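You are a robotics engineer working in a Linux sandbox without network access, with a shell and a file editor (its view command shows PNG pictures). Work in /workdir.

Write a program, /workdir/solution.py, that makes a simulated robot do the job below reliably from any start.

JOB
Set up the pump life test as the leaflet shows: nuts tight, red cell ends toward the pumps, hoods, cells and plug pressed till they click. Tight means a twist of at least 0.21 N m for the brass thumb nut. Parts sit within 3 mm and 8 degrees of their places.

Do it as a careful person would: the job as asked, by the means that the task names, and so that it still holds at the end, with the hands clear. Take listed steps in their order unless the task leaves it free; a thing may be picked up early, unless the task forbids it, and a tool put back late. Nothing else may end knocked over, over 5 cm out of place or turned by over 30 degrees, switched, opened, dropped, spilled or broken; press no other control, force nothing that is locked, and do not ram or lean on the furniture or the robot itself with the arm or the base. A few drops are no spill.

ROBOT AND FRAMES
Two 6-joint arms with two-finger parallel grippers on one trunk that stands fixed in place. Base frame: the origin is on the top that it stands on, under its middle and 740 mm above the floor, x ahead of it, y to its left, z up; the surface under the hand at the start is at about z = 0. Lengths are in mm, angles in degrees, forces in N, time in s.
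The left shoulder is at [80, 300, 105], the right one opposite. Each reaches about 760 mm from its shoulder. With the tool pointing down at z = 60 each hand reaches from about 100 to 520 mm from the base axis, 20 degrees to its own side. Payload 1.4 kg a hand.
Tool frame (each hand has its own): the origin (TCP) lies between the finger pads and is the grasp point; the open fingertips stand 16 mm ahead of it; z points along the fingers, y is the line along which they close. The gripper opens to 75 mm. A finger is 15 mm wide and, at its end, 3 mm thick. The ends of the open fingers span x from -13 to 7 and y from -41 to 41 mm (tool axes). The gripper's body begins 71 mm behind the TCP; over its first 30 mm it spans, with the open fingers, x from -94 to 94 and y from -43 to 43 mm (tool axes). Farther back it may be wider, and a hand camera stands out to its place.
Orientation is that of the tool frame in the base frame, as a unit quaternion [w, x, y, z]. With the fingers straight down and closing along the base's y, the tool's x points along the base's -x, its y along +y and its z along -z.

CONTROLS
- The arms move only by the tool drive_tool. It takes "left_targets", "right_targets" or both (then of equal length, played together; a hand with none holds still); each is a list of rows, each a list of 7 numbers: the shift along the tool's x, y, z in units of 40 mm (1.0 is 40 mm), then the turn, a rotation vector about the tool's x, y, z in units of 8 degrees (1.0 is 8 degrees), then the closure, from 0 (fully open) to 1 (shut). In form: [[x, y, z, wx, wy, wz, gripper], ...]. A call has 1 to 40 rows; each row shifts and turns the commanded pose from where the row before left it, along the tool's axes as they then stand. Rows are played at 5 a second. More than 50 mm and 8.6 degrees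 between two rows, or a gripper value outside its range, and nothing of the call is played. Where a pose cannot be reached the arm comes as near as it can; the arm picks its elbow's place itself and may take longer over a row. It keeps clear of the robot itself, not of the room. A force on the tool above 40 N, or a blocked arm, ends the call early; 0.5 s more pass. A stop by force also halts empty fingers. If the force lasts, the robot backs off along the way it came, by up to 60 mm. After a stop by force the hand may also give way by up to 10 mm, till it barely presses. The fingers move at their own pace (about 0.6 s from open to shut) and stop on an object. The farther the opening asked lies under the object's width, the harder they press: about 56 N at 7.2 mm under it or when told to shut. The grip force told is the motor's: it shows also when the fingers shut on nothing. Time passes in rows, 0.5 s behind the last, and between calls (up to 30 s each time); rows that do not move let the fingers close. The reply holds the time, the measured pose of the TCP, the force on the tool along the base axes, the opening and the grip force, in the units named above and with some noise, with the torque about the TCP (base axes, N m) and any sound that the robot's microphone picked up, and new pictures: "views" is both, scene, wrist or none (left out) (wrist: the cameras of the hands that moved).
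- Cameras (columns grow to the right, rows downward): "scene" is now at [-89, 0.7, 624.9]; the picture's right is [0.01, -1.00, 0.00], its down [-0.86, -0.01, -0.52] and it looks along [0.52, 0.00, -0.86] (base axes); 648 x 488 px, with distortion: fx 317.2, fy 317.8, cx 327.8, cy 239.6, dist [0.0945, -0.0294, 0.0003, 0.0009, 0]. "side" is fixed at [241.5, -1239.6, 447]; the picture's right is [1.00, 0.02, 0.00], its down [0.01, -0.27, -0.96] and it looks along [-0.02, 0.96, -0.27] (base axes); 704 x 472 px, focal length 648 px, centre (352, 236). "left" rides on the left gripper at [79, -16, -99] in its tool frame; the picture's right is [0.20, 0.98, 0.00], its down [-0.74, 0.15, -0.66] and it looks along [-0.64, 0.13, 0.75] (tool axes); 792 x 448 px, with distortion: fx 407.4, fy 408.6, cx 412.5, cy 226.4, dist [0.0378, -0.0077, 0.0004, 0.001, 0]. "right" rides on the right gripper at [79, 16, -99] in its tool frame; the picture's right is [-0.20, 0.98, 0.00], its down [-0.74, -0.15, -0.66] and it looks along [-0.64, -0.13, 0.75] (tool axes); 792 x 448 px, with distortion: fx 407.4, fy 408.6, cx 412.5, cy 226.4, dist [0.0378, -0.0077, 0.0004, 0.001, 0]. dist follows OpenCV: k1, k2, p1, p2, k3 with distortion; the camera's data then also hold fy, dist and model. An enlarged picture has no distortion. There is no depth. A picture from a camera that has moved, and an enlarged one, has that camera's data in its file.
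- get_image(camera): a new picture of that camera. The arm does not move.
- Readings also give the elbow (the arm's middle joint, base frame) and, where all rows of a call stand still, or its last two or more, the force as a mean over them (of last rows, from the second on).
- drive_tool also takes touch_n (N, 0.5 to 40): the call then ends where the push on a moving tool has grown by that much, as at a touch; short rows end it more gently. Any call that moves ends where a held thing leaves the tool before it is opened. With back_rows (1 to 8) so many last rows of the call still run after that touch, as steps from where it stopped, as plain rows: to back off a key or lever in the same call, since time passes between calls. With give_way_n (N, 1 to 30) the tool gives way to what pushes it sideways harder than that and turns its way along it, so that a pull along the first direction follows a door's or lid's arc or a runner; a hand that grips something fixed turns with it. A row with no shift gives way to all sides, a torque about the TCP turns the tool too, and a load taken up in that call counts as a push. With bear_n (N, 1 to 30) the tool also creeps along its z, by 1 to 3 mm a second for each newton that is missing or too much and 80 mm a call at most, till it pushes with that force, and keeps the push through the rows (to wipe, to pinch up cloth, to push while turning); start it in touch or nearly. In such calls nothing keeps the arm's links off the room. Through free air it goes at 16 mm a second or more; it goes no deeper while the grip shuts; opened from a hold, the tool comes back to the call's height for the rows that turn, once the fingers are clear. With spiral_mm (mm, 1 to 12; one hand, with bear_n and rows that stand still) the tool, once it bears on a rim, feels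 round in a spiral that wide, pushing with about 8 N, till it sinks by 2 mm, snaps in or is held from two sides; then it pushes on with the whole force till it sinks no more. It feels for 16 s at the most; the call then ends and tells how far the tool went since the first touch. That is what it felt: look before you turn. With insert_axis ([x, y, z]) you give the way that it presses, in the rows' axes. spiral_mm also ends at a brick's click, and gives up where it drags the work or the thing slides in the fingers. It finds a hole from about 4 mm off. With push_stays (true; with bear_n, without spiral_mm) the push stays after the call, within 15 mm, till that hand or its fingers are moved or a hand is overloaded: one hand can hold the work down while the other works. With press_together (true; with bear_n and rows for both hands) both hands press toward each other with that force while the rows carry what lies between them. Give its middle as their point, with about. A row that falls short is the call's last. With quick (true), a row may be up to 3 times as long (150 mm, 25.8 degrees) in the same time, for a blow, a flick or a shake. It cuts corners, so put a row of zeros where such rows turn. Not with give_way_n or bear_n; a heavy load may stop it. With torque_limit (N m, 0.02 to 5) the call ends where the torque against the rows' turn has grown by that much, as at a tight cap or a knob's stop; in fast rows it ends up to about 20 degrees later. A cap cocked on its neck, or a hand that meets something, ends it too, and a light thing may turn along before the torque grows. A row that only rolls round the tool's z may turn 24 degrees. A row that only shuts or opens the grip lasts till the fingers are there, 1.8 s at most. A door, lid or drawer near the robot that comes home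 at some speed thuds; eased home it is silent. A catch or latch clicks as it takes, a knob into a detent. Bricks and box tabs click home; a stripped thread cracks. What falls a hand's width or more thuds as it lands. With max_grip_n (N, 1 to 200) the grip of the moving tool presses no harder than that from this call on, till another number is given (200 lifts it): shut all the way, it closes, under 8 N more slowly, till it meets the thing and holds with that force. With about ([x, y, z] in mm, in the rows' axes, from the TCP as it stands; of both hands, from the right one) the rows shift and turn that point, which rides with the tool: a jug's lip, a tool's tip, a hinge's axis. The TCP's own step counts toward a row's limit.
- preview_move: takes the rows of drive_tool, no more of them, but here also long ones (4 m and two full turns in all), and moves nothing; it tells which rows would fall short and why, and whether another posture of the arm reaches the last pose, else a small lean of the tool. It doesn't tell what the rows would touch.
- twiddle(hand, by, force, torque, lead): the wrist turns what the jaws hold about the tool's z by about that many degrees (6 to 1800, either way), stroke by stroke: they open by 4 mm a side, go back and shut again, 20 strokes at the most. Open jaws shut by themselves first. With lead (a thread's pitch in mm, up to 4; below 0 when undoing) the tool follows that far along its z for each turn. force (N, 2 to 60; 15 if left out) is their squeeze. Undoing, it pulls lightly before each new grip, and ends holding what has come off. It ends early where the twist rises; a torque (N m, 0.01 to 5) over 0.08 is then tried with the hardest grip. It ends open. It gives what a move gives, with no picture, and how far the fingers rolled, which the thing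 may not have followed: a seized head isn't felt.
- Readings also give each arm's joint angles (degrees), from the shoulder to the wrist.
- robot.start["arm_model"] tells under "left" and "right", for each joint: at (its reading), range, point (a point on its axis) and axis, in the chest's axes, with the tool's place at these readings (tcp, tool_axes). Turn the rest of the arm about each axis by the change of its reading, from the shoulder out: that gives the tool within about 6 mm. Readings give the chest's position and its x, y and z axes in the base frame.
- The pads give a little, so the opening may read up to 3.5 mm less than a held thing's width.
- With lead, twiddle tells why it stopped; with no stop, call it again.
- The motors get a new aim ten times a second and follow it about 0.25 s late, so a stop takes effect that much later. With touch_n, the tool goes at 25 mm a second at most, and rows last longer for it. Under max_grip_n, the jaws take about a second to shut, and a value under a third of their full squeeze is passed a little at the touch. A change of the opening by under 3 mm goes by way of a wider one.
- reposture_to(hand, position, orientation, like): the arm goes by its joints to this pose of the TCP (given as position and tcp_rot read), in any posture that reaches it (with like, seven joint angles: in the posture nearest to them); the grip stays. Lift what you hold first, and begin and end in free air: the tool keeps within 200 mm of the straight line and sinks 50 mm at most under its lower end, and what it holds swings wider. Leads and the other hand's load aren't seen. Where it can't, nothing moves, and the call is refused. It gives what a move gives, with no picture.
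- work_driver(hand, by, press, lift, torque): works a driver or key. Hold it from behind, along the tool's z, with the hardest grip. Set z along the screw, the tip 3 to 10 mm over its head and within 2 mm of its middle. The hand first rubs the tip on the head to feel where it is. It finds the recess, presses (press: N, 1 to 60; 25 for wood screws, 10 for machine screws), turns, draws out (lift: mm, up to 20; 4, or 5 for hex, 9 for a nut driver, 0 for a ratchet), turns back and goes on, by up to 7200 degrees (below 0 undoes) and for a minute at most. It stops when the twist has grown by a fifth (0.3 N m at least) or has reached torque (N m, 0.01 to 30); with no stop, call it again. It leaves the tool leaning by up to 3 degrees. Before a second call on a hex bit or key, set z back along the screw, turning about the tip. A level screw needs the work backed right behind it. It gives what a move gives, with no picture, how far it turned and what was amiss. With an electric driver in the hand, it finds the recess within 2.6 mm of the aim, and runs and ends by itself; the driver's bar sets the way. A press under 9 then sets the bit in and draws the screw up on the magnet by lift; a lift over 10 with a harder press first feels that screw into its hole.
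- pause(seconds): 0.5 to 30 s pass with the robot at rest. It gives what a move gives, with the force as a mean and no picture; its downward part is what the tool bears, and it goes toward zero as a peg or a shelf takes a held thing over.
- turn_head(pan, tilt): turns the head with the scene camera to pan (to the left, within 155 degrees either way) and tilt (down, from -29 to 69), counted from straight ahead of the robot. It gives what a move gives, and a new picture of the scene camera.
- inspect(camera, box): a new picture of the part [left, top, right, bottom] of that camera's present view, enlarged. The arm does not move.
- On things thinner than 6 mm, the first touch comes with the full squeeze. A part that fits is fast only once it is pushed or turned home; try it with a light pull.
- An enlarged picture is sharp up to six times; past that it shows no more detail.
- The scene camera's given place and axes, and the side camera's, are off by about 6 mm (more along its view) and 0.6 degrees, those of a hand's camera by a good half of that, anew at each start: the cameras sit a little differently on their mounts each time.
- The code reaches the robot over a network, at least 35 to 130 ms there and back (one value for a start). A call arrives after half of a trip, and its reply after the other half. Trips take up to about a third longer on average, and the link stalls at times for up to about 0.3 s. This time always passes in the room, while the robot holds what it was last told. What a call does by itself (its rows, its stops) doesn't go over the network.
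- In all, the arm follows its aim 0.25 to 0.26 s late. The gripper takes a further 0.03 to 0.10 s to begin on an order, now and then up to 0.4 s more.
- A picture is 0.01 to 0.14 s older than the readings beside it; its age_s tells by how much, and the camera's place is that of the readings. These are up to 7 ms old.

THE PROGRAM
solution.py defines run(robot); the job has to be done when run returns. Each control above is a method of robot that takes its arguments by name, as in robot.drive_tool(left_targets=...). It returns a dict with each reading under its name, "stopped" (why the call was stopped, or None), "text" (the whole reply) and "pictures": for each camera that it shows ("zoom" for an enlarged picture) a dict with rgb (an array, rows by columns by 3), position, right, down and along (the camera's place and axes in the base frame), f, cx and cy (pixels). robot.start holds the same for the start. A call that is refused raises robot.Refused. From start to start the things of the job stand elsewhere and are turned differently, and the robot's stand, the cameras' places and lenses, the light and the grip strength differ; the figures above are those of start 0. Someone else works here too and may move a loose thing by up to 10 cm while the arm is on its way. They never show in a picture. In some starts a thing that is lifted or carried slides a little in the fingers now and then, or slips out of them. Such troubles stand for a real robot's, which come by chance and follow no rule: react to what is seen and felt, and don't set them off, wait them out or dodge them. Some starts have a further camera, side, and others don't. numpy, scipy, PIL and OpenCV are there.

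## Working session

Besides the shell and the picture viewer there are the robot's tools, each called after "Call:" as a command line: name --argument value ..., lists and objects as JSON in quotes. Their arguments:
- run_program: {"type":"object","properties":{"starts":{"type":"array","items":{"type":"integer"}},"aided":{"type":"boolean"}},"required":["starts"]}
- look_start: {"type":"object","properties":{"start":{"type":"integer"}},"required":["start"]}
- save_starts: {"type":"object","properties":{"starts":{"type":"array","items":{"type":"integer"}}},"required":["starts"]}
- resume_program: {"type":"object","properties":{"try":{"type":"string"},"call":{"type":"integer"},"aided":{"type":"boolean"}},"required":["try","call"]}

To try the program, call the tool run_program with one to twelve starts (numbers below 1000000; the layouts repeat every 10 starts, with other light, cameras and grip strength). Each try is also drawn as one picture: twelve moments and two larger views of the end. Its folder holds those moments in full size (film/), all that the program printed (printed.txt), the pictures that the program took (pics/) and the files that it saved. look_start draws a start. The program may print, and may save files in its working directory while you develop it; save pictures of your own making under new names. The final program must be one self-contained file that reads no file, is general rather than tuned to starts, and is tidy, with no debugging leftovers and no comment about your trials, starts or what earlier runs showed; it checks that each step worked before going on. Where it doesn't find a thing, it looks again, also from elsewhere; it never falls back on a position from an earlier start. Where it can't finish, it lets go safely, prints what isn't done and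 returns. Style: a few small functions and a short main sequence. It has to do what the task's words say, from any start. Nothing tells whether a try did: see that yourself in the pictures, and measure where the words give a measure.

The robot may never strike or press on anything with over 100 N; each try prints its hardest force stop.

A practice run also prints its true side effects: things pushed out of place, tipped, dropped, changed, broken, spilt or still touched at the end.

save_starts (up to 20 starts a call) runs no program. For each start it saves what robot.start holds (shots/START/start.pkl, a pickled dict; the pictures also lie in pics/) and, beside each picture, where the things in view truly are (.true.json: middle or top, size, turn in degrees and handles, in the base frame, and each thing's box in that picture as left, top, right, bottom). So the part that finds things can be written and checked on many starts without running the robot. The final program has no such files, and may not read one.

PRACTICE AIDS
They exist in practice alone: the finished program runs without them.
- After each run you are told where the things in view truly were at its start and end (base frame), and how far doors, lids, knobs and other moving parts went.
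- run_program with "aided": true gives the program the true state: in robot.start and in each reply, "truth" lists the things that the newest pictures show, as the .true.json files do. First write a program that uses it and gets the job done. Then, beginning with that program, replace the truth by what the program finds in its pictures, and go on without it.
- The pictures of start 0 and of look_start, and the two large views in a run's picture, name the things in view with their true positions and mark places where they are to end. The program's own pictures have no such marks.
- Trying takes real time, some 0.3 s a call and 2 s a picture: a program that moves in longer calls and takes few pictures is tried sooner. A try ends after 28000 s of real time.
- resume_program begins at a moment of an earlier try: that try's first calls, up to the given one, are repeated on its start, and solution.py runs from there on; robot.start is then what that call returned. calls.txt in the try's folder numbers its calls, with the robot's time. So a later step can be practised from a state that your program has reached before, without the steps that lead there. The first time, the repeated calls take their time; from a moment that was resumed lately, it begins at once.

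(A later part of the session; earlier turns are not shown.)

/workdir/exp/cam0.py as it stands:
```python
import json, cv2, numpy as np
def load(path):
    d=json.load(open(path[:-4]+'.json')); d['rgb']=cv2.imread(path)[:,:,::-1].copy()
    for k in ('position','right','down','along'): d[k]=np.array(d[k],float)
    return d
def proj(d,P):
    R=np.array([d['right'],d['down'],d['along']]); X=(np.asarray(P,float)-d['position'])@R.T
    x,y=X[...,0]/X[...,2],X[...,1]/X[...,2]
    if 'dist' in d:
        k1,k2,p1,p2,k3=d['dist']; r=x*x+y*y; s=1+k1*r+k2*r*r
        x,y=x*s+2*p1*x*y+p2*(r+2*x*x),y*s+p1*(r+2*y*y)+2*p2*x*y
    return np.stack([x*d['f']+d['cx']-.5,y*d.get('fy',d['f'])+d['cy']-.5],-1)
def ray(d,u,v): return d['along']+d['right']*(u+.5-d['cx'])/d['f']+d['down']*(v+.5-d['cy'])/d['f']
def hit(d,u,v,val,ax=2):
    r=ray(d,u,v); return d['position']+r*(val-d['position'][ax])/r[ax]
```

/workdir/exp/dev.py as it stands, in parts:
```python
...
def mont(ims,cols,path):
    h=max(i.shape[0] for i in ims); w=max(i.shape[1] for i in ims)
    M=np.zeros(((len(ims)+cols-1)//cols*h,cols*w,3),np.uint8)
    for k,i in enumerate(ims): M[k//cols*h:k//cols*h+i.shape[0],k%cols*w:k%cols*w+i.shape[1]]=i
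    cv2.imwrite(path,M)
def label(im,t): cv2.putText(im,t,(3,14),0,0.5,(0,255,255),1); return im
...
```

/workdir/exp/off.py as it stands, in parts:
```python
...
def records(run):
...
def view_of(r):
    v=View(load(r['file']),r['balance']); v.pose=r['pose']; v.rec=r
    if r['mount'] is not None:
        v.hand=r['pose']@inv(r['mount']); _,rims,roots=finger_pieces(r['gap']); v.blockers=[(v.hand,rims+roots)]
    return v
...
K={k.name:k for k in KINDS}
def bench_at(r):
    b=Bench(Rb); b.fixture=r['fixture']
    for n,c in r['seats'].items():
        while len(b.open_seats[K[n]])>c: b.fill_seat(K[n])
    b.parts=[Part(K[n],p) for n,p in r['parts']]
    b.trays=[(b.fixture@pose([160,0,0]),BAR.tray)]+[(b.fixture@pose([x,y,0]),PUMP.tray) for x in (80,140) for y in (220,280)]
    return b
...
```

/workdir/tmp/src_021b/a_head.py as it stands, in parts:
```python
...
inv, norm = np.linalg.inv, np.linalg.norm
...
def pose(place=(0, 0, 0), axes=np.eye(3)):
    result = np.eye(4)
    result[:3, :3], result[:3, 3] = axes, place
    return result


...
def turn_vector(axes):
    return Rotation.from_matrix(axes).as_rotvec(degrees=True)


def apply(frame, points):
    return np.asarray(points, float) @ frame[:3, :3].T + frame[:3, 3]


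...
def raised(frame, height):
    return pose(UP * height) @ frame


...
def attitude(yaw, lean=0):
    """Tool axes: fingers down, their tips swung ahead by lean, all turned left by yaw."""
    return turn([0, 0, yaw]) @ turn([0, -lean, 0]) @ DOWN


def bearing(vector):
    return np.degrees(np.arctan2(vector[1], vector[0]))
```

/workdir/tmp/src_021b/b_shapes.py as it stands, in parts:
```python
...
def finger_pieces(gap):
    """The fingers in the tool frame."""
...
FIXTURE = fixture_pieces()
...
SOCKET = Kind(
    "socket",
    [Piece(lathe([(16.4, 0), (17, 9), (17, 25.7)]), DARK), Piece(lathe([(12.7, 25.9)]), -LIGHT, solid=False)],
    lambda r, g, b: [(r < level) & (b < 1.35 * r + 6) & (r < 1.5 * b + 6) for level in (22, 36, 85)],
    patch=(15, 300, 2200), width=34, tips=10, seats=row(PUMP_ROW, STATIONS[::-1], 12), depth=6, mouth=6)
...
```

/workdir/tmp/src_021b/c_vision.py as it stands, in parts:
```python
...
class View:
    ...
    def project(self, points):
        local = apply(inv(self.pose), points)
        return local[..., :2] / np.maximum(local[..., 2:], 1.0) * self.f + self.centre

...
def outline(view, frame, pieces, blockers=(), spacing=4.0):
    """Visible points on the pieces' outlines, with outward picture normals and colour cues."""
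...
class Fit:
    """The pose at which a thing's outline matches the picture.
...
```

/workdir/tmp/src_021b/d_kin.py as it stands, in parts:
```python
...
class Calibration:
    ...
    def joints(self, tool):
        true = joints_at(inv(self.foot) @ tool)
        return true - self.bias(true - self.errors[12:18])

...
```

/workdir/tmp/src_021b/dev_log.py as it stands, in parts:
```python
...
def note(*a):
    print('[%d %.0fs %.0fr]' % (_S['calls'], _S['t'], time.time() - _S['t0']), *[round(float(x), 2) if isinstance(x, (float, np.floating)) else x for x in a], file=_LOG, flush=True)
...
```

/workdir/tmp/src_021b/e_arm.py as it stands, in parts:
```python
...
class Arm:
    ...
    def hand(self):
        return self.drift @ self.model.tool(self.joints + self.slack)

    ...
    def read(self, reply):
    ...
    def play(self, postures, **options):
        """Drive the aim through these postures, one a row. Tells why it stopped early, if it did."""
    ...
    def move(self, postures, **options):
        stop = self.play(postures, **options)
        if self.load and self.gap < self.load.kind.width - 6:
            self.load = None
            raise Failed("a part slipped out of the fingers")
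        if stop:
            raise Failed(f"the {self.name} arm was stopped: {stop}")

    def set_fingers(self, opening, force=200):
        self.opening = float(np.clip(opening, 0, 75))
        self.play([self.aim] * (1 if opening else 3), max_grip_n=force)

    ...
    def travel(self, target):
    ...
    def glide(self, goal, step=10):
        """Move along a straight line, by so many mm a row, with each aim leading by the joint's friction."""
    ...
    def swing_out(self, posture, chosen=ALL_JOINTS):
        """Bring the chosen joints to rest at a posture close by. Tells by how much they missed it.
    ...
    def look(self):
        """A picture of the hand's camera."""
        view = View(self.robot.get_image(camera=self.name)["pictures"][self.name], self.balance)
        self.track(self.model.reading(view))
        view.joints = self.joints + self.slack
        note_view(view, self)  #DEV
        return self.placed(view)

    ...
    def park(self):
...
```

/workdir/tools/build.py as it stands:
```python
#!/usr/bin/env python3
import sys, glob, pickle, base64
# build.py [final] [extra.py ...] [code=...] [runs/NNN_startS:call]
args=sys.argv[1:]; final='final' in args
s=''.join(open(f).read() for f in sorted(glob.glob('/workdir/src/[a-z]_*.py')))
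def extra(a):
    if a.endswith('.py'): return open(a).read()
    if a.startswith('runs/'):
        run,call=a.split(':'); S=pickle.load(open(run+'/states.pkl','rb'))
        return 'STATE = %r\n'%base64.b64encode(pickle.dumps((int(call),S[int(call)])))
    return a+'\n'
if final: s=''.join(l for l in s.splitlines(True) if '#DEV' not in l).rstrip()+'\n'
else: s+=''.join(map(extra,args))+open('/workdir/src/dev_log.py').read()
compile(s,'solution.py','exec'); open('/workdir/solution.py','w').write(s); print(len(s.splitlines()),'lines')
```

```bash
cd /workdir && grep -E "calibrated" runs/022_start251/log.txt; grep -E "\] hold |MOVE" runs/022_start251/log.txt | cut -c1-150 | awk -F'[][ ]' '$2<720 || $2>850'; echo; for f in runs/019*/log.txt runs/022*/log.txt; do grep -E "\] hold [a-z]+ [12] " $f | sed "s|^|${f:5:12} |" | cut -c1-170; done
```

```text
[39 40s 46r] calibrated left [0.95 0.81 0.91 0.82 0.86 0.85 0.9  0.83] 0.97 [-1.22  0.42  0.32] [17.76  0.07  1.14  0.14 -1.28  0.04 -2.7   4.94 -2.15 -0.11 -0.39 -0.32  0.36  0.31  0.59 -0.97 -1.84  0.38 -0.    0.04 -0.01 -0.12 -0.12  0.  ] [0.89 1.   1.1 ]
[74 76s 80r] calibrated right [0.96 0.82 0.89 0.83 0.9  0.81 0.84 0.84] 0.96 [-0.05 -0.16  0.83] [ 9.07  0.36 -1.91 -0.13 -0.76  0.01  2.69  0.17  0.9   0.21  0.12  0.09  0.14  0.25 -0.57 -1.16 -1.14 -0.18 -0.    0.03 -0.01 -0.11  0.03  0.  ] [0.94 1.05 1.14]
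[91 84s 97r] MOVE socket left True 1.38 [282.18 267.23   0.  ] [314.49 -31.69  12.  ] lean 22.0
[104 110s 113r] hold socket 0 [ 0.49 -2.41  0.21 -0.29 -0.62] [ 0.58 -1.33  0.15 -2.41  0.21] [ 0.72 -2.35  0.23 -1.23 -2.47]
[128 133s 140r] MOVE socket left True 1.0 [208.9  244.33   0.  ] [314.66  18.31  12.  ] lean 22.0
[140 154s 153r] hold socket 0 [ 0.56 -1.45  0.14 -0.01 -0.14] [ 0.56 -0.51  0.03 -2.97 -0.19] [ 0.68 -1.47  0.04 -1.88 -2.79]
[161 176s 176r] MOVE socket left True 2.4 [145.76 211.71   0.  ] [314.83  68.31  12.  ] lean -0.0
[174 198s 190r] hold socket 0 [ 0.49 -2.6   0.35 -0.31 -0.48] [ 0.43 -0.76 -0.25 -3.72 -0.94] [ 0.65 -1.73 -0.03 -3.16 -2.84]
[211 220s 225r] MOVE socket left False 7.78 [152.   327.66   0.  ] [255. 270.   0.] lean -35.0
[223 245s 237r] hold socket 1 [ 0.46 -1.76 -0.01 -0.43  0.62] [ 0.76 -0.34  0.15 -2.8   0.55] [ 0.76 -0.24  0.14 -2.74  0.85]
[237 257s 253r] MOVE socket left True 1.69 [253.17 269.14   0.  ] [315.   118.31  12.  ] lean 12.0
[252 275s 269r] MOVE socket left True 1.87 [214.36 228.5    0.  ] [315.   118.31  12.  ] lean 12.0
[264 296s 282r] hold socket 0 [ 0.54 -2.44  0.04 -0.31 -0.53] [ 0.46 -1.77 -0.02 -2.83  0.14] [ 0.7  -2.85  0.04 -1.9  -3.6 ]
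[278 315s 300r] MOVE pump left True 0.87 [355.65 323.16   8.  ] [314.49 -31.69  18.  ] lean 22.0
[291 337s 314r] hold pump 0 [ 0.93 -2.12  0.37 -0.34  1.03] [ 0.94 -1.43  0.21 -2.8   0.07] [ 0.94 -1.7   0.3  -1.06  1.19]
[294 341s 317r] hold pump 0 [ 0.93  0.12  0.02 -0.09  0.24] [ 0.94  0.24 -0.01 -0.49  0.08] [ 0.94  0.45 -0.06 -1.01 -0.04]
[309 363s 337r] MOVE pump left True 0.75 [355.53 262.95   8.  ] [314.66  18.31  18.  ] lean 22.0
[322 385s 352r] hold pump 0 [ 0.93 -1.72  0.11 -0.31  1.01] [ 0.92 -1.1  -0.06 -2.48  0.12] [ 0.91 -1.22 -0.01 -1.25  1.04]
[337 406s 371r] MOVE pump left True 0.88 [415.76 322.97   8.  ] [314.83  68.31  18.  ] lean 22.0
[352 433s 389r] hold pump 0 [ 0.9  -1.64  0.39 -0.32  0.97] [ 0.93 -1.    0.19 -2.62  0.06] [ 0.92 -1.05  0.22 -2.04  0.49]
[366 452s 410r] MOVE pump left True 1.22 [415.6 262.9   8. ] [315.   118.31  18.  ] lean 22.0
[379 476s 428r] hold pump 0 [ 0.93 -1.97  0.5  -0.33  1.03] [ 0.93 -1.39  0.31 -2.51  0.06] [ 0.92 -1.26  0.15 -3.86 -0.95]
[394 497s 447r] MOVE bar left True 2.71 [434.66  42.8   14.  ] [314.74  43.31  80.  ] lean 22.0
[409 523s 466r] hold bar 0 [ 0.76 -0.63  0.06 -1.28 -0.14] [ 0.76 -0.58  0.05 -1.38 -0.12] [ 0.76 -0.58  0.05 -1.38 -0.13]
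[436 550s 502r] MOVE nut right False 4.38 [ 332.35 -301.6     0.  ] [120.  15.   0.] lean -0.0
[448 576s 515r] hold nut 0 [ 0.75 -0.25 -0.39  0.13  0.25] [ 0.75 -0.57 -0.44  0.57  0.18] [ 0.75 -0.25 -0.4   0.36  1.33]
[459 591s 528r] MOVE nut left True 2.32 [119.72  14.66   0.  ] [315.16 167.31  87.  ] lean -0.0
[474 619s 547r] hold nut 2 [ 0.   -0.12 -0.12 -0.    0.01] [ 0.46 -0.44 -0.12 -5.01  0.11] [ 0.88 -3.49  0.26 -1.65  1.36]
[477 622s 551r] hold nut 0 [ 0.88 -0.    0.03 -0.   -0.  ] [ 0.88 -0.    0.03 -0.    0.01] [ 0.88 -0.04  0.04  0.02 -0.1 ]
[492 644s 574r] hold nut 0 [ 0.85  0.   -0.03 -0.01 -0.03] [ 0.82  0.04 -0.03 -0.07 -0.02] [ 0.85 -0.26 -0.02  0.2  -0.76]
[511 674s 605r] hold nut 0 [ 0.89  0.   -0.01 -0.02 -0.05] [ 0.89  0.05 -0.   -0.08 -0.04] [ 0.89 -0.32  0.01  0.24 -0.98]
[598 854s 803r] MOVE nut right True 3.13 [ 323.56 -160.78    0.  ] [314.33 -80.69  87.  ] lean -0.0
[610 873s 814r] hold nut 0 [ 0.84 -0.34 -0.4   0.02  0.14] [ 0.84 -0.45 -0.42  0.18  0.13] [ 0.85 -0.75 -0.46  0.58  0.33]
[696 1034s 929r] MOVE hood left True 1.33 [ 162.52 -124.88    0.  ] [315.   118.31  87.  ] lean 22.0
[710 1062s 943r] hold hood 1 [ 0.33 -0.63  0.32  0.06  0.04] [ 0.59 -1.94  0.28 -3.56  0.2 ] [ 0.57 -2.21  0.35 -2.47  0.94]
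[857 1309s 1204r] MOVE hood left True 0.77 [119.39  91.58   0.  ] [315.   118.31  87.  ] lean 22.0
[869 1332s 1220r] hold hood 1 [ 0.32 -0.9   0.45 -0.01  0.09] [ 0.49 -1.93  0.42 -3.67  0.34] [ 0.5  -2.05  0.51 -2.8   1.17]
[896 1368s 1271r] MOVE hood right True 1.46 [ 231.32 -239.81    0.  ] [314.83  68.31  87.  ] lean 22.0
[908 1389s 1283r] hold hood 0 [ 0.72 -0.38 -0.38 -0.33  0.14] [ 0.71 -0.22 -0.34 -0.69  0.1 ] [ 0.76  0.04 -0.34 -0.64  1.65]
[928 1415s 1321r] MOVE hood right True 1.25 [ 168.24 -180.94    0.  ] [314.66  18.31  87.  ] lean 22.0
[941 1437s 1333r] hold hood 1 [ 0.57 -0.85 -0.25 -0.17  0.2 ] [ 0.79 -0.32 -0.12 -1.61  0.65] [ 0.78 -0.31 -0.15 -1.09  1.46]
[956 1456s 1355r] MOVE hood right True 4.93 [ 164.6 -255.1    0. ] [314.49 -31.69  87.  ] lean -15.0
[969 1480s 1371r] hold hood 0 [ 0.74 -0.55 -0.16 -0.17  0.78] [ 0.75  0.16  0.05 -1.51  0.55] [ 0.77  0.01  0.1  -1.08  0.75]
[984 1501s 1389r] MOVE cell right True 3.35 [ 413.55 -288.17   13.2 ] [239.   118.56  21.8 ] lean 26.0
[996 1521s 1401r] hold cell 0 [ 0.89 -0.88 -0.22 -0.11  0.19] [ 0.85 -0.59 -0.11 -0.63  0.28] [ 0.85 -0.62 -0.16 -0.51  0.49]
[1016 1552s 1426r] MOVE cell right True 3.05 [ 413.87 -150.06   13.2 ] [238.83  68.56  21.8 ] lean 26.0
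[1029 1573s 1438r] hold cell 0 [ 0.88 -0.44 -0.07  0.01  0.18] [ 0.88 -0.41 -0.06 -0.05  0.19] [ 0.87 -0.68 -0.15  0.38  0.14]
[1105 1597s 1489r] MOVE cell right False 4.22 [ 416.52 -257.3    13.2 ] [120.    17.01   6.99] lean 26.0
[1117 1643s 1502r] hold cell 0 [ 0.67 -0.43 -0.17 -0.04 -0.13] [ 0.6  -0.19 -0.06 -0.54 -0.16] [ 0.72 -0.67 -0.04 -2.1  -4.09]
[1128 1658s 1511r] MOVE cell left True 2.24 [116.89  14.9   13.2 ] [238.66  18.56  21.8 ] lean 26.0
[1141 1680s 1522r] hold cell 0 [ 0.9  -3.05  0.1  -0.46 -0.28] [ 0.89 -1.85 -0.08 -2.57  0.33] [ 0.94 -2.25 -0.   -1.93  0.2 ]
[1227 1700s 1573r] MOVE cell right False 4.94 [ 413.17 -196.13   13.2 ] [121.01  16.74   6.99] lean 26.0
[1240 1748s 1585r] hold cell 0 [ 0.61 -0.11 -0.09 -0.02 -0.06] [ 0.62 -0.1  -0.09  0.03 -0.02] [ 0.68 -0.75 -0.09 -1.15 -3.82]
[1251 1762s 1594r] MOVE cell left True 2.81 [118.53  16.42  13.2 ] [238.49 -31.44  21.8 ] lean 26.0
[1264 1787s 1608r] hold cell 1 [ 0.57 -2.28  0.06 -0.3   0.01] [ 0.83 -1.25 -0.06 -2.69 -0.16] [ 0.9  -1.52  0.02 -2.27 -0.44]
[1284 1813s 1626r] MOVE plug right True 0.77 [ 275.76 -233.92    0.  ] [234.33 -80.42  14.6 ] lean 22.0
[1296 1833s 1639r] hold plug 0 [ 0.94 -0.68 -0.34 -0.15  0.05] [ 0.93 -0.43 -0.28 -0.56  0.05] [ 0.94 -0.37 -0.29 -0.52  0.71]

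019_start230 [320 436s 403r] hold pump 2 [ 0.15 -1.02  0.   -0.14  0.46] [ 0.66  1.83  0.03  9.01 -0.67] [ 0.87  0.8   0.25  9.53 -2.04]
019_start231 [264 282s 294r] hold socket 2 [ 0.45 -0.17 -0.14  0.05 -0.86] [ 0.56  0.13 -0.21 -0.91 -0.07] [ 0.78 -0.61 -0.14 -0.41 -3.43]
019_start235 [166 200s 207r] hold socket 1 [ 0.46  0.39 -0.06  0.19 -0.63] [ 0.59 -0.08  0.17  1.05 -0.39] [ 0.61 -0.45 -0.03  0.01 -2.71]
019_start237 [168 191s 205r] hold socket 1 [ 0.51  0.65 -0.09  0.15 -0.89] [ 0.68  0.24  0.34  1.66 -0.22] [ 0.6   0.45 -0.11 -0.27 -2.57]
019_start237 [706 1076s 886r] hold hood 1 [ 0.35 -0.39  0.36 -0.07  0.07] [ 0.48  0.27  0.39 -1.71  0.46] [ 0.49  0.48  0.4  -1.85  0.85]
019_start238 [634 974s 799r] hold hood 1 [ 0.39  0.41 -0.39 -0.08  0.45] [ 0.54  0.94 -0.36 -0.77  0.45] [ 0.55  2.02 -0.27 -2.07  0.92]
022_start250 [521 762s 668r] hold nut 1 [ 0.75 -0.37 -0.19  0.02 -0.05] [ 0.92 -1.11 -0.4   0.84 -0.07] [ 0.97 -1.77 -0.2   0.19 -4.64]
022_start251 [223 245s 237r] hold socket 1 [ 0.46 -1.76 -0.01 -0.43  0.62] [ 0.76 -0.34  0.15 -2.8   0.55] [ 0.76 -0.24  0.14 -2.74  0.85]
022_start251 [474 619s 547r] hold nut 2 [ 0.   -0.12 -0.12 -0.    0.01] [ 0.46 -0.44 -0.12 -5.01  0.11] [ 0.88 -3.49  0.26 -1.65  1.36]
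022_start251 [710 1062s 943r] hold hood 1 [ 0.33 -0.63  0.32  0.06  0.04] [ 0.59 -1.94  0.28 -3.56  0.2 ] [ 0.57 -2.21  0.35 -2.47  0.94]
022_start251 [869 1332s 1220r] hold hood 1 [ 0.32 -0.9   0.45 -0.01  0.09] [ 0.49 -1.93  0.42 -3.67  0.34] [ 0.5  -2.05  0.51 -2.8   1.17]
022_start251 [941 1437s 1333r] hold hood 1 [ 0.57 -0.85 -0.25 -0.17  0.2 ] [ 0.79 -0.32 -0.12 -1.61  0.65] [ 0.78 -0.31 -0.15 -1.09  1.46]
022_start251 [1264 1787s 1608r] hold cell 1 [ 0.57 -2.28  0.06 -0.3   0.01] [ 0.83 -1.25 -0.06 -2.69 -0.16] [ 0.9  -1.52  0.02 -2.27 -0.44]
022_start252 [712 1102s 948r] hold hood 1 [ 0.47 -0.1  -0.49 -0.2   0.46] [ 0.62  0.38 -0.28 -1.81  0.25] [ 0.59  0.92 -0.05 -2.78  0.32]
022_start253 [1228 2132s 2202r] hold hood 2 [ 0.41  2.29  0.27  0.06 -0.28] [ 0.33  1.33  0.23  2.51 -0.03] [ 0.73  4.61  0.24 -3.35  4.44]
022_start255 [661 990s 895r] hold hood 1 [ 0.29 -0.87  0.67 -0.27  0.69] [ 0.42 -0.19  0.43 -2.36  0.24] [ 0.35  0.23  0.25 -3.31  0.15]
022_start256 [769 1129s 984r] hold hood 1 [ 0.58 -0.27 -0.04 -0.23  0.29] [ 0.74  0.42  0.19 -1.9  -0.1 ] [ 0.74  0.47  0.21 -2.05 -0.29]
022_start257 [326 439s 389r] hold pump 1 [ 0.17 -0.57  0.05 -0.06  0.23] [ 0.86  4.9   0.5  12.05 -0.65] [ 0.89  4.72  0.48 11.1  -1.59]
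022_start257 [354 483s 425r] hold bar 1 [ 0.11  1.62 -0.32  0.23  0.86] [ 0.74  2.   -0.32  3.75 -0.95] [ 0.76  1.86 -0.34  3.93 -1.01]
022_start258 [183 219s 221r] hold socket 2 [ 0.46  1.69  0.15  0.01 -0.08] [ 0.49  0.76  0.48  2.13 -0.04] [ 0.73  1.53 -0.03 -0.84 -5.46]
```

```bash
cd /workdir && cat $(ls runs/022_start251/pics/*_left.json | sed -n 12p); echo; cat > exp/age.py <<'E'
import glob,json,re,numpy as np,sys
num=lambda s:[float(x) for x in re.findall(r'-?\d+\.?\d*',s)]
rows=[]
for d in sum([sorted(glob.glob(f'runs/{a}*')) for a in sys.argv[1:]],[]):
    H={'left':[],'right':[]}; arm=None; first=False
    for l in open(d+'/log.txt'):
        if '] MOVE' in l: arm=l.split()[5]; first=True
        elif '] hold' in l and first and 'bar' not in l:
            first=False; v=np.array(num(l.split('] hold')[1])[1:]).reshape(3,5); b=v[v[:,0].argmax()]; H[arm].append((0.76*b[1]+0.65*b[3],b[2]))
    for a in H:
        ages=[json.load(open(f)).get('age_s') for f in glob.glob(f'{d}/pics/*_{a}.json')]; ages=[x for x in ages if x is not None]
        h=np.array(H[a]); rows.append((np.mean(ages) if ages else -1,np.std(ages) if ages else -1,np.median(h[:,0]),h[:,0].std(),d[-3:],a))
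for r in sorted(rows): print('%.3f %.3f  %.2f %.2f %s %s'%r)
E
python3 exp/age.py 019 022
```

```text
{"position": [104.0, 4.5, 113.2], "right": [-0.1742, 0.9805, -0.091], "down": [0.3667, 0.1503, 0.9181], "along": [0.914, 0.1266, -0.3857], "f": 407.4, "cx": 412.5, "cy": 226.4, "fy": 408.6, "dist": [0.0378, -0.0077, 0.0004, 0.001, 0], "model": "radial", "age_s": 0.028}
0.028 0.009  -0.03 0.59 234 left
0.029 0.009  -0.38 3.13 257 left
0.030 0.009  0.04 0.28 250 left
0.031 0.010  -0.18 0.44 255 left
0.031 0.009  -0.16 0.77 230 right
0.031 0.010  -0.21 0.19 254 left
0.031 0.009  -0.01 0.76 254 right
0.031 0.009  -0.39 1.02 238 right
0.031 0.009  -0.39 2.03 230 left
0.032 0.010  -0.07 0.56 237 left
0.032 0.011  -0.05 0.70 234 right
0.033 0.008  0.06 0.38 252 left
0.033 0.009  -0.56 0.52 252 right
0.033 0.010  -0.14 0.67 250 right
0.033 0.010  -0.23 0.40 236 left
0.034 0.009  0.13 0.43 233 left
0.034 0.009  -0.41 0.30 238 left
0.034 0.010  -0.41 0.69 255 right
0.034 0.009  -0.31 0.63 259 right
0.035 0.009  -0.36 0.66 236 right
0.035 0.009  -0.15 0.60 237 right
0.035 0.010  -0.06 0.23 235 left
0.035 0.009  0.08 0.47 253 left
0.035 0.009  -0.32 0.56 257 right
0.036 0.010  0.18 0.61 235 right
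0.037 0.009  -0.53 0.66 256 right
0.037 0.010  0.03 0.55 233 right
0.038 0.009  0.08 0.39 239 left
0.038 0.010  -0.33 0.48 231 left
0.038 0.009  -0.22 0.37 259 left
0.038 0.010  -0.65 0.54 251 right
0.038 0.009  0.18 0.42 256 left
0.038 0.009  -2.77 0.69 251 left
0.039 0.010  -0.16 0.32 232 left
0.040 0.010  0.09 0.61 253 right
0.041 0.009  -0.61 0.98 231 right
0.042 0.009  -0.41 0.70 239 right
0.042 0.008  -0.33 0.48 232 right
0.101 0.009  -0.26 0.69 258 right
0.101 0.008  -0.11 0.85 258 left
```

```bash
cd /workdir && grep -E "\] (hold |MOVE|PRESSED|DIP|gripped|drift|refind)" runs/022_start251/log.txt | cut -c1-130 | awk -F'[][ ]' '$2>275 && $2<520' | grep -v "hold"; cat exp/see.py | head -20
```

```text
[278 315s 300r] MOVE pump left True 0.87 [355.65 323.16   8.  ] [314.49 -31.69  18.  ] lean 22.0
[282 323s 304r] refind pump 0.84 87.0 moved [-0.81 -1.05  0.   -0.    0.    0.03] z 8.97
[286 330s 307r] gripped pump 23.2 37.3 [-0.46  0.44  0.65 -0.19  0.16  0.05]
[291 337s 314r] drift 0.52 95.8 [ 1.45 -0.48  0.06  0.11 -0.01 -0.13]
[294 341s 317r] drift 0.52 112.95 [-0.2  -0.04  0.18  0.01  0.01  0.02]
[297 348s 322r] DIP pump 0 5.58 [-1.12  0.08 14.42  0.5   0.7  -0.02]
[299 351s 325r] PRESSED pump True 5 [ 0.54 -0.56  0.72  0.12  0.12  0.06]
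[303 355s 328r] drift 0.43 33.76 [0. 0. 0. 0. 0. 0.]
[309 363s 337r] MOVE pump left True 0.75 [355.53 262.95   8.  ] [314.66  18.31  18.  ] lean 22.0
[313 371s 342r] refind pump 0.73 76.77 moved [-0.99 -0.34 -0.    0.    0.    0.2 ] z 8.05
[317 378s 346r] gripped pump 23.6 32.4 [-0.8   0.13 -0.19  0.13  0.26  0.21]
[322 385s 351r] drift 0.67 241.09 [ 1.04  0.3   1.14  0.11 -0.26 -0.03]
[325 391s 356r] DIP pump 0 6.54 [-0.47  1.61 13.46  1.1   0.51  0.04]
[327 394s 359r] PRESSED pump True 5 [ 0.61 -0.02  1.57  0.15 -0.16  0.06]
[331 399s 363r] drift 0.51 175.89 [ 0.55  0.61  0.72 -0.02  0.16 -0.06]
[337 406s 371r] MOVE pump left True 0.88 [415.76 322.97   8.  ] [314.83  68.31  18.  ] lean 22.0
[341 414s 377r] refind pump 0.85 88.0 moved [-0.71 -1.5   0.    0.    0.    0.21] z 9.37
[347 426s 382r] gripped pump 23.6 33.0 [-0.41 -0.02  0.7  -0.24 -0.09  0.08]
[352 433s 388r] drift 0.82 672.86 [ 0.94  0.85  0.29  0.15 -0.16  0.34]
[354 437s 392r] DIP pump 0 7.27 [-0.96  1.68 12.73  1.04  1.04  0.21]
[356 440s 395r] PRESSED pump True 5 [ 0.47  0.47  0.92 -0.13 -0.31  0.08]
[360 444s 398r] drift 0.66 482.05 [ 0.65 -1.11 -0.11 -0.08  0.11 -0.26]
[366 452s 410r] MOVE pump left True 1.22 [415.6 262.9   8. ] [315.   118.31  18.  ] lean 22.0
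[370 461s 415r] refind pump 0.86 91.38 moved [-0.71 -0.94  0.   -0.    0.    0.18] z 9.18
[374 468s 420r] gripped pump 23.8 34.0 [-0.55 -0.73  0.01 -0.28  0.26 -0.01]
[379 476s 428r] drift 0.8 599.04 [ 0.32  0.7   0.62  0.2  -0.21  0.2 ]
[382 482s 433r] DIP pump 0 5.56 [-1.2   1.22 14.44  0.73  0.72 -0.19]
[384 485s 436r] PRESSED pump True 5 [-0.1   0.14  1.17  0.23  0.06 -0.11]
[388 490s 440r] drift 0.67 505.95 [ 0.44  0.27  0.61 -0.04 -0.03 -0.03]
[394 497s 447r] MOVE bar left True 2.71 [434.66  42.8   14.  ] [314.74  43.31  80.  ] lean 22.0
[398 507s 453r] refind bar 0.95 777.02 moved [-1.09 -0.83 -0.08  0.01  0.01 -0.29] z 13.71
[404 518s 460r] gripped bar 41.6 33.2 [-0.01 -0.05 -0.51 -0.07 -0.05 -0.01]
[409 523s 466r] drift 0.95 368.82 [ 1.02  1.07  0.6   0.22 -0.07  0.27]
[414 535s 476r] DIP bar 0 5.79 [ 1.15 -0.49 19.21  0.5   0.87  0.04]
[416 538s 479r] PRESSED bar True 5 [ 0.9   0.97  2.38 -0.   -0.4   0.33]
[420 542s 482r] drift 0.51 468.22 [ 0.06 -0.29  0.9  -0.01 -0.1  -0.04]
[436 550s 502r] MOVE nut right False 4.38 [ 332.35 -301.6     0.  ] [120.  15.   0.] lean -0.0
[440 565s 506r] refind nut 0.89 70.37 moved [ 1.18  0.22 -0.    0.    0.   -0.37] z -1.2
[443 569s 508r] gripped nut 26.8 37.2 [-0.25  0.31  0.54  0.03  0.16  0.11]
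[448 576s 514r] drift 0.56 415.19 [ 0.01  0.66  0.07 -0.1  -0.1  -0.28]
[450 580s 517r] PRESSED nut True 5 [ 0.45  1.81 -0.6   0.25 -0.02 -0.23]
[459 591s 528r] MOVE nut left True 2.32 [119.72  14.66   0.  ] [315.16 167.31  87.  ] lean -0.0
[464 603s 535r] refind nut 0.85 67.9 moved [ 0.07  0.27 -0.    0.    0.    0.46] z -0.76
[469 612s 540r] gripped nut 26.6 34.5 [-0.38  0.04  0.03  0.18 -0.22 -0.11]
[474 619s 547r] drift 0.67 500.13 [ 2.11 -0.95  0.25  0.22 -0.05  0.13]
[477 622s 551r] drift 0.65 511.12 [-0.3   0.51 -0.08 -0.03  0.11  0.19]
[480 629s 558r] DIP nut 0 -0.12 [ 0.04 -0.38 18.12  0.41  0.73 -0.06]
[486 640s 568r] DIP nut 1 0.07 [-0.38 -0.4  17.93  0.12  0.99 -0.06]
[492 644s 574r] drift 0.66 513.61 [ 1.49 -0.75  0.52  0.25 -0.12  0.13]
[497 655s 583r] DIP nut 2 -0.59 [ 0.01 -0.79 18.59  0.53  0.77 -0.16]
[505 670s 598r] DIP nut 3 -0.58 [ 1.27  0.63 18.58  0.85  0.73 -0.28]
[511 674s 605r] drift 0.67 504.87 [ 1.64 -0.51  0.41  0.25  0.    0.26]
[514 682s 612r] DIP nut 4 -0.03 [-0.09 -0.16 18.03  0.35  0.53  0.11]
[518 687s 618r] DIP nut 5 7.75 [ 2.76 -2.06 10.25  0.65  1.15 -0.  ]
exec(open('/workdir/exp/off.py').read())
# see.py run lo hi [x0 y0 x1 y1 scale cols]
run=sys.argv[1]; lo,hi=int(sys.argv[2]),int(sys.argv[3]); a=[float(x) for x in sys.argv[4:]] or [0,0,792,448,.83,3]
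x0,y0,x1,y1=map(int,a[:4])
ims=[label(cv2.resize(np.clip(view_of(r).rgb[y0:y1,x0:x1,::-1],0,255).astype(np.uint8),None,fx=a[4],fy=a[4],interpolation=cv2.INTER_CUBIC),f"{r['call']} {r['name']}") for r in records('runs/'+run) if lo<=r['call']<=hi]
mont(ims,int(a[5]),'tmp/see.png'); print(len(ims))
```

```bash
cd /workdir && cat exp/dev.py | head -40; cat > exp/ov1.py <<'E'
exec(open('/workdir/exp/off.py').read())
run=sys.argv[1]; R=records('runs/'+run); ims=[]
for c in map(int,sys.argv[2:]):
    r=min(R,key=lambda r:abs(r['call']-c)); v=view_of(r); b=bench_at(r)
    tips,_,roots=finger_pieces(r['gap']); s=2.0; x0,y0,x1,y1=240,60,560,340
    im=cv2.resize(np.clip(v.rgb[y0:y1,x0:x1,::-1],0,255).astype(np.uint8),None,fx=s,fy=s,interpolation=cv2.INTER_CUBIC)
    def dots(fr,P,col):
        for p in v.project(apply(fr,outline(v,fr,P)[0])): cv2.circle(im,tuple(np.rint((p-[x0,y0]+.5)*s-.5).astype(int).tolist()),1,col,-1)
    dots(b.fixture,b.assembly,(0,255,255))
    if r['load']: dots(v.hand@r['hold'],K[r['load']].pieces,(255,0,255))
    for p in b.parts: dots(p.pose,p.kind.pieces,(255,255,0))
    v.blockers=[]; dots(v.hand,tips+roots,(0,255,0))
    f=Fit(v,v.hand,tips+roots,[3,3,3,.3,.3,.3],20); print(c,r['gap'],f.support,(inv(v.hand)@f.pose)[:3,3])
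    ims.append(label(im,str(r['call'])))
mont(ims,2,'tmp/see.png')
E
python3 exp/ov1.py 022_start251 464 474 700 710; for s in 250 251 252 253; do python3 -c "
import json,glob
d=json.load(open(sorted(glob.glob('runs/022_start$s/pics/*_left.json'))[5])); print({k:d[k] for k in ('f','fy','cx','cy','dist')})"; done
```

```text
import sys, glob, pickle, json
sys.path.insert(0,'/workdir/exp')
from cam0 import load
np.set_printoptions(precision=2, suppress=True, linewidth=200)
def draw(view,frame,pcs,blockers=(),im=None,sc=1):
    if im is None: im=cv2.resize(np.clip(view.rgb[:,:,::-1],0,255).astype(np.uint8),None,fx=sc,fy=sc,interpolation=cv2.INTER_CUBIC)
    P,n,c=outline(view,frame,pcs,blockers)
    if len(P)==0: return im
    uv=view.project(apply(frame,P)); e,d=nearest_edges(view,uv,n,c,2)
    ok=(norm(e-uv,axis=1)<1.2)&(d>.2)
    for p,o in zip(uv,ok): cv2.circle(im,tuple(np.rint(((p+.5)*sc-.5)*16).astype(int)),12,(0,255,0) if o else (255,0,255),-1,cv2.LINE_AA,4)
    return im
def mont(ims,cols,path):
    h=max(i.shape[0] for i in ims); w=max(i.shape[1] for i in ims)
    M=np.zeros(((len(ims)+cols-1)//cols*h,cols*w,3),np.uint8)
    for k,i in enumerate(ims): M[k//cols*h:k//cols*h+i.shape[0],k%cols*w:k%cols*w+i.shape[1]]=i
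    cv2.imwrite(path,M)
def label(im,t): cv2.putText(im,t,(3,14),0,0.5,(0,255,255),1); return im
def bundle(items,build,G,rounds=4,fixed=(),spread=(20,20,20,4,4,4),verbose=True):
    """items: list of [view,pose,blockers,(spread)]. Refines G by Schur complement."""
    G=dict(G); keys=[k for k in G if k not in fixed]
    for rd in range(rounds):
        spec=build(G); pcs=pieces(spec)
        dv=[np.stack([(np.array(build({**G,k:G[k]+.01})[i][1])-spec[i][1])*100 for k in keys],-1) for i in range(len(spec))]
        H=np.eye(len(keys))*0.3; b=np.zeros(len(keys)); stats={}
        for it in items:
            v,T,bl=it[:3]; sp=it[3] if len(it)>3 else spread
            fit=Fit(v,T,pcs,sp,0,bl); it[1]=T=fit.pose
            Js=[];ms=[];ws=[]
            for i,pc in enumerate(pcs):
                P,n,c=outline(v,T,[pc],[(T,pcs),*bl])
                if len(P)==0: continue
                uv=v.project(apply(T,P)); e,d=nearest_edges(v,uv,n,c,4 if rd<rounds-2 else 2.5); m=((uv-e)*n).sum(1)
                h=cv2.convexHull(v.project(apply(T,pc.points)).astype(np.float32),returnPoints=False)[:,0]; h2=np.roll(h,-1)
                A,B=pc.points[h],pc.points[h2]; t=np.clip(((P[:,None]-A)*(B-A)).sum(-1)/(((B-A)**2).sum(-1)+1e-12),0,1)
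                k=norm(A+t[...,None]*(B-A)-P[:,None],axis=-1).argmin(1); t=t[np.arange(len(P)),k][:,None,None]
                dP=dv[i][h[k]]*(1-t)+dv[i][h2[k]]*t
                g=np.stack([((v.project(apply(T,P+s))-uv)*n).sum(1)*100 for s in np.eye(3)*.01],1)
                Jp=np.stack([((v.project(apply(nudged(T,s),P))-uv)*n).sum(1)*100 for s in np.eye(6)*.01],1)
                Js.append(np.c_[Jp,np.einsum('nc,nck->nk',g,dP)]); ms.append(m); ws.append(d/(1+(m/(2.0 if rd<rounds-2 else 1))**2)**2)
464 43.6 0.7218677341884252 [ 1.06  0.41 -5.75]
474 26.6 0.3286407980220496 [ 2.28 -0.99 -2.63]
700 44.8 1.0 [-0.21  0.11 -0.53]
710 28.0 0.7934566190524195 [ 0.45 -0.03 -1.87]
{'f': 407.4, 'fy': 408.6, 'cx': 412.5, 'cy': 226.4, 'dist': [0.0378, -0.0077, 0.0004, 0.001, 0]}
{'f': 407.4, 'fy': 408.6, 'cx': 412.5, 'cy': 226.4, 'dist': [0.0378, -0.0077, 0.0004, 0.001, 0]}
{'f': 407.4, 'fy': 408.6, 'cx': 412.5, 'cy': 226.4, 'dist': [0.0378, -0.0077, 0.0004, 0.001, 0]}
{'f': 407.4, 'fy': 408.6, 'cx': 412.5, 'cy': 226.4, 'dist': [0.0378, -0.0077, 0.0004, 0.001, 0]}
```

View /workdir/tmp/see.png

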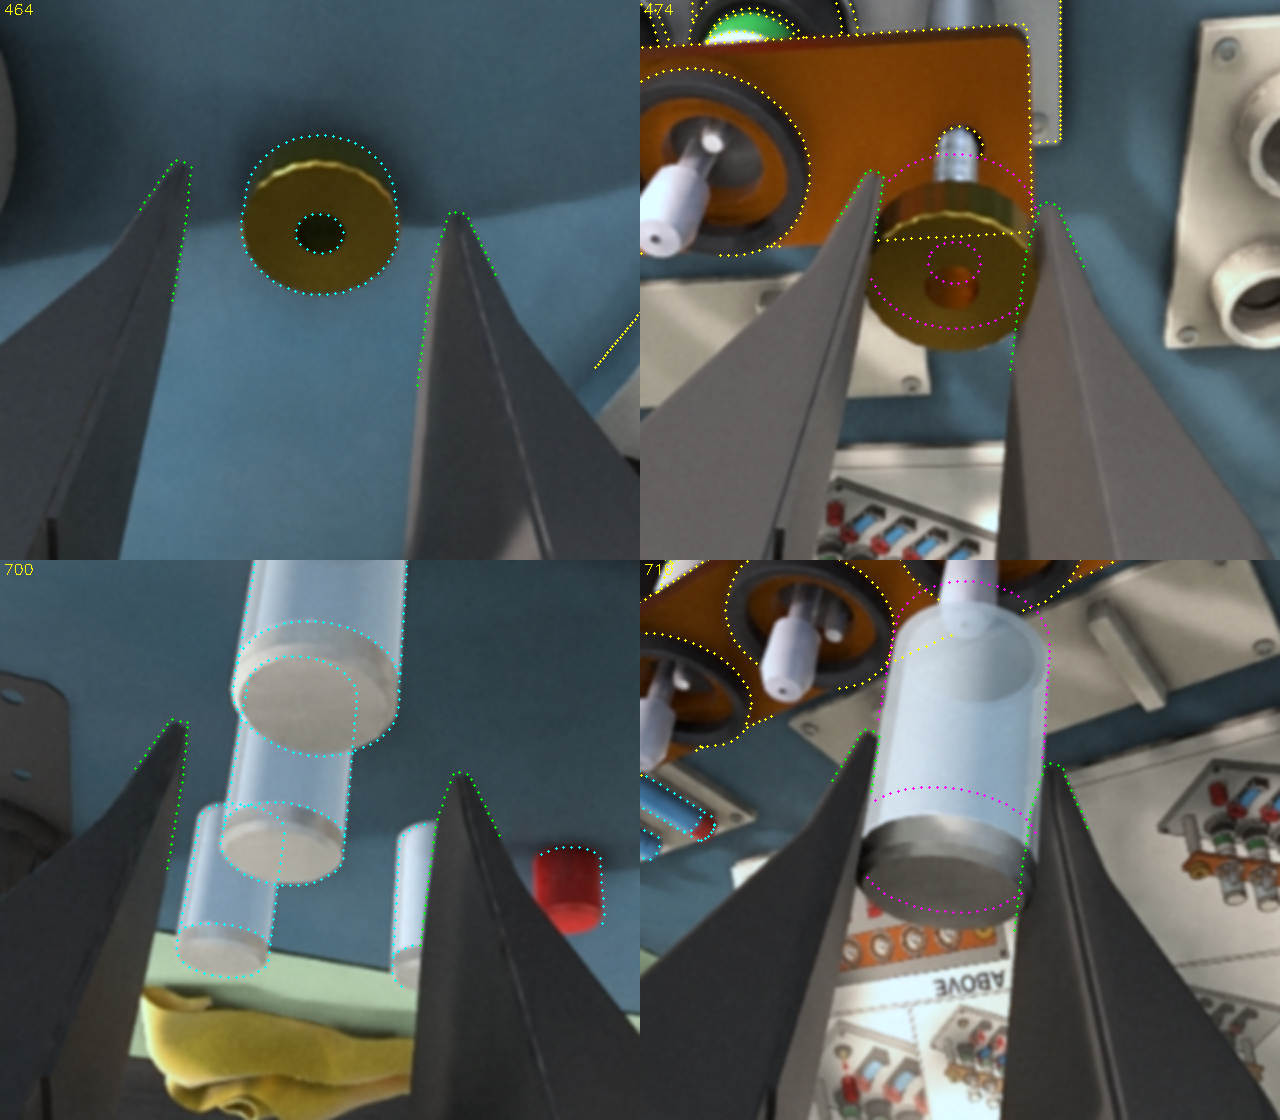

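```bash
cd /workdir && python3 -c "
import pickle; print(list(pickle.load(open('runs/022_start251/states.pkl','rb'))))" && cat > exp/h_lash.py <<'E'
def fit_all(kind, arms, bench):
    if kind is not SOCKET: return
    for arm in arms:
        def see(tag):
            arm.drift = np.eye(4); v = arm.look(); h = arm.hand
            fit = Fit(v, bench.fixture, FIXTURE, [5, 5, 5, 1, 1, 1], 15)
            true = bench.fixture @ inv(fit.pose) @ h
            d = inv(h) @ true
            note('LASH', arm.name, '%-10s' % tag, fit.support, 'tool', d[:3, 3], turn_vector(d[:3, :3]), 'q', arm.joints - q0)
        for lean in (0, 22):
            place = apply(bench.fixture, [30, 0, 110]); hand = pose(place, attitude(bearing(place - arm.model.foot[:3, 3]), lean))
            q0 = arm.model.joints(hand)
            arm.travel(q0); arm.play([arm.aim]); see('travel')
            arm.swing_out(q0); see('swing')
            arm.play([arm.aim] * 3); see('wait')
            arm.play([arm.aim] * 10); see('wait')
            arm.swing_out(q0); see('swing')
            arm.move([arm.aim + np.eye(6)[1] * a for a in (.5, 1, 1.5, 2, 2.5, 3, 3)]); see('shoulder')
            arm.swing_out(q0); see('swing')
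            arm.glide(raised(hand, -25)); see('glide')
            arm.set_fingers(0, 40); see('shut')
            arm.set_fingers(50)
            arm.glide(hand); see('glide up')
            for j in (3, 2, 1):
                for s in (1, -1):
                    arm.move([q0 + np.eye(6)[j] * a * s for a in (2, 4, 3, 2, 1, 0, 0)]); see('j%d from %+d' % (j + 1, s))
        arm.park()
E
python3 tools/build.py runs/022_start251:$(python3 -c "
import pickle; print(list(pickle.load(open('runs/022_start251/states.pkl','rb')))[0])") exp/h_lash.py
```

```text
[77, 117, 153, 187, 231, 246, 275, 306, 334, 363, 391, 423, 456, 595, 686, 832, 888, 921, 951, 979, 1013, 1044, 1125, 1154, 1248, 1279]
1860 lines
```

Call:
resume_program --try "022_start251" --call 77

```text
start 251: the program ran to its end; ended at 166 s after 95 calls; force stops 0; side effects: none; picture: runs/023_start251/film.png
truly, at the start (base frame, mm): clamp bar middle [420.0, 45.0, 20.0], turned -90.0 degrees; contact socket middle [137.0, 330.0, 13.0], turned -82.0 degrees; green-banded pump middle [340.0, 325.0, 55.0], turned -90.0 degrees; contact socket middle [131.0, 213.0, 13.0], turned -100.0 degrees; green-banded pump middle [400.0, 325.0, 55.0], turned -20.0 degrees; contact socket middle [194.0, 246.0, 13.0], turned -68.0 degrees; green-banded pump middle [340.0, 265.0, 55.0], turned 50.0 degrees; contact socket middle [267.0, 269.0, 13.0], turned -95.0 degrees; green-banded pump middle [400.0, 265.0, 55.0], turned 120.0 degrees; blue battery cell middle [400.0, -148.0, 13.0], turned -90.0 degrees; mist hood middle [148.0, -124.0, 25.0], turned -82.0 degrees; blue battery cell middle [400.0, -194.0, 13.0], turned 90.0 degrees; mist hood middle [151.0, -254.0, 25.0], turned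 -53.0 degrees; blue battery cell middle [403.0, -255.0, 13.0], turned 90.0 degrees; mist hood middle [154.0, -180.0, 25.0], turned -86.0 degrees; blue battery cell middle [400.0, -286.0, 13.0], turned -90.0 degrees
truly, at the end (base frame, mm): clamp bar middle [420.0, 45.0, 20.0], turned -90.0 degrees; contact socket middle [137.0, 330.0, 13.0], turned -82.0 degrees; green-banded pump middle [340.0, 325.0, 55.0], turned -90.0 degrees; contact socket middle [131.0, 213.0, 13.0], turned -100.0 degrees; green-banded pump middle [400.0, 325.0, 55.0], turned -20.0 degrees; contact socket middle [194.0, 246.0, 13.0], turned -68.0 degrees; green-banded pump middle [340.0, 265.0, 55.0], turned 50.0 degrees; contact socket middle [267.0, 269.0, 13.0], turned -95.0 degrees; green-banded pump middle [400.0, 265.0, 55.0], turned 120.0 degrees; blue battery cell middle [400.0, -148.0, 13.0], turned -90.0 degrees; mist hood middle [148.0, -124.0, 25.0], turned -82.0 degrees; blue battery cell middle [400.0, -194.0, 13.0], turned 90.0 degrees; mist hood middle [151.0, -254.0, 25.0], turned -53.0 degrees; blue battery cell middle [403.0, -255.0, 13.0], turned 90.0 degrees; mist hood middle [154.0, -180.0, 25.0], turned -86.0 degrees; blue battery cell middle [400.0, -286.0, 13.0], turned -90.0 degrees
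Stopped, as the right arm has no free way. Not fitted: 4 socket, 4 pump, 1 bar, 2 nut, 4 hood, 4 cell, 1 plug.
```

```bash
cd /workdir && grep LASH runs/023_start251/log.txt | cut -c1-170
```

```text
[81 90s 48r] LASH left travel     0.87 tool [-0.74  0.02  0.25] [-0.1  -0.26  0.02] q [ 0.16 -1.09  1.48 -0.3  -0.31 -0.16]
[83 92s 50r] LASH left swing      0.87 tool [-0.76  0.51  0.53] [-0.14 -0.24 -0.08] q [ 0.01 -0.68  1.02 -0.41 -0.09  0.01]
[85 94s 51r] LASH left wait       0.87 tool [-0.73  0.51  0.53] [-0.13 -0.2  -0.08] q [ 0.01 -0.67  1.   -0.42 -0.08 -0.01]
[87 96s 53r] LASH left wait       0.87 tool [-0.72  0.46  0.5 ] [-0.13 -0.2  -0.07] q [ 0.   -0.67  0.98 -0.42 -0.08  0.  ]
[89 98s 55r] LASH left swing      0.85 tool [-0.93  0.11  0.23] [-0.06 -0.21 -0.05] q [ 0.09 -0.62  1.06 -0.59 -0.11 -0.06]
[91 100s 56r] LASH left shoulder   0.87 tool [-0.91 -0.09  0.22] [-0.11 -0.27  0.01] q [ 0.07  1.83  0.97 -0.51 -0.11 -0.04]
[93 103s 58r] LASH left swing      0.86 tool [-1.08  0.16  0.6 ] [-0.16 -0.18 -0.02] q [ 0.07  0.13  1.08 -0.55  0.   -0.11]
[95 104s 59r] LASH left glide      0.86 tool [-1.16 -0.09  0.61] [-0.1  -0.21  0.13] q [-0.08 -0.43  6.43 -6.2   0.01  0.01]
[97 107s 61r] LASH left shut       0.88 tool [-0.91 -0.14  0.47] [-0.12 -0.1   0.1 ] q [-0.07 -0.46  6.45 -6.29 -0.    0.02]
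[100 110s 63r] LASH left glide up   0.87 tool [-0.84  0.18  0.61] [-0.1  -0.12 -0.  ] q [-0.   -0.77  1.   -0.42 -0.01 -0.16]
[102 112s 65r] LASH left j4 from +1 0.85 tool [-0.73  0.11  0.27] [-0.15 -0.15 -0.05] q [ 0.04 -0.77  1.05 -0.13 -0.03 -0.15]
[104 114s 67r] LASH left j4 from -1 0.86 tool [-1.24  0.25  0.53] [-0.14 -0.14  0.01] q [ 0.07 -0.84  1.08 -0.84 -0.02 -0.13]
[106 116s 69r] LASH left j3 from +1 0.86 tool [-0.99  0.1   0.78] [-0.18 -0.22  0.01] q [-0.01 -0.78  1.35 -0.48 -0.01 -0.13]
[108 118s 71r] LASH left j3 from -1 0.83 tool [-0.7   0.13  0.27] [-0.14 -0.12 -0.04] q [ 0.03 -0.77  0.12 -0.51  0.02 -0.14]
[110 120s 73r] LASH left j2 from +1 0.86 tool [-1.05  0.03  0.48] [-0.14 -0.15  0.  ] q [-0.01 -0.14  0.48 -0.45  0.   -0.13]
[112 122s 75r] LASH left j2 from -1 0.84 tool [-0.98  0.12  0.06] [-0.13 -0.2  -0.01] q [-0.02 -1.8   0.68 -0.54  0.02 -0.13]
[116 125s 78r] LASH left travel     0.95 tool [-0.14  0.36 -0.32] [-0.16 -0.   -0.22] q [-0.03  0.1  -0.24  0.11  0.11 -0.07]
[118 127s 80r] LASH left swing      0.94 tool [-0.44 -0.22 -0.2 ] [-0.24 -0.05 -0.01] q [ 0.01 -0.51  0.28 -0.19 -0.    0.05]
[120 128s 81r] LASH left wait       0.92 tool [-0.37 -0.37 -0.23] [-0.18 -0.05 -0.01] q [ 0.02 -0.5   0.26 -0.18  0.02  0.05]
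[122 131s 83r] LASH left wait       0.93 tool [-0.43 -0.33 -0.22] [-0.17 -0.04 -0.02] q [ 0.02 -0.53  0.29 -0.18  0.02  0.05]
[124 133s 84r] LASH left swing      0.92 tool [-0.43  0.47 -0.43] [-0.17 -0.04 -0.16] q [-0.11 -0.53  0.72 -0.65 -0.    0.08]
[126 135s 86r] LASH left shoulder   0.95 tool [-0.4   0.38 -0.21] [-0.1  -0.12 -0.04] q [-0.03  1.5   0.69 -0.57  0.01  0.03]
[128 137s 88r] LASH left swing      0.94 tool [-0.65  0.22 -0.14] [-0.09 -0.01 -0.09] q [-0.05 -0.33  1.08 -0.51 -0.05 -0.12]
[130 139s 90r] LASH left glide      0.95 tool [-0.26  0.15  0.11] [ 0.1  -0.32 -0.02] q [-0.02 -0.06  5.73 -6.21 -0.05  0.11]
[132 142s 92r] LASH left shut       0.94 tool [-0.05  0.13 -0.02] [ 0.04 -0.46  0.06] q [-0.08 -0.06  5.73 -6.21 -0.04  0.13]
[135 144s 94r] LASH left glide up   0.96 tool [-0.48  0.33 -0.36] [-0.08 -0.06 -0.1 ] q [ 0.06 -0.71  1.19 -0.57 -0.08 -0.22]
[137 147s 96r] LASH left j4 from +1 0.97 tool [-0.37  0.28 -0.23] [-0.11 -0.05 -0.03] q [ 0.09 -0.75  1.16  0.08 -0.08 -0.21]
[139 149s 97r] LASH left j4 from -1 0.95 tool [-0.41  0.22 -0.25] [-0.19 -0.06 -0.11] q [ 0.1  -0.71  1.09 -0.88 -0.08 -0.2 ]
[141 151s 99r] LASH left j3 from +1 0.96 tool [-0.38  0.21 -0.18] [-0.12 -0.03 -0.06] q [-0.11 -0.74  1.39 -0.49 -0.   -0.13]
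[143 153s 101r] LASH left j3 from -1 0.94 tool [-0.51 -0.04 -0.52] [-0.24 -0.11 -0.18] q [-0.05 -0.73  0.39 -0.57 -0.04 -0.13]
[145 155s 102r] LASH left j2 from +1 0.95 tool [-0.5   0.06 -0.05] [-0.14 -0.02 -0.11] q [ 0.03  0.03  0.54 -0.55 -0.07 -0.16]
[147 157s 104r] LASH left j2 from -1 0.94 tool [-0.48  0.06 -0.77] [-0.25 -0.05 -0.19] q [-0.13 -1.41  0.58 -0.56 -0.01 -0.09]
```

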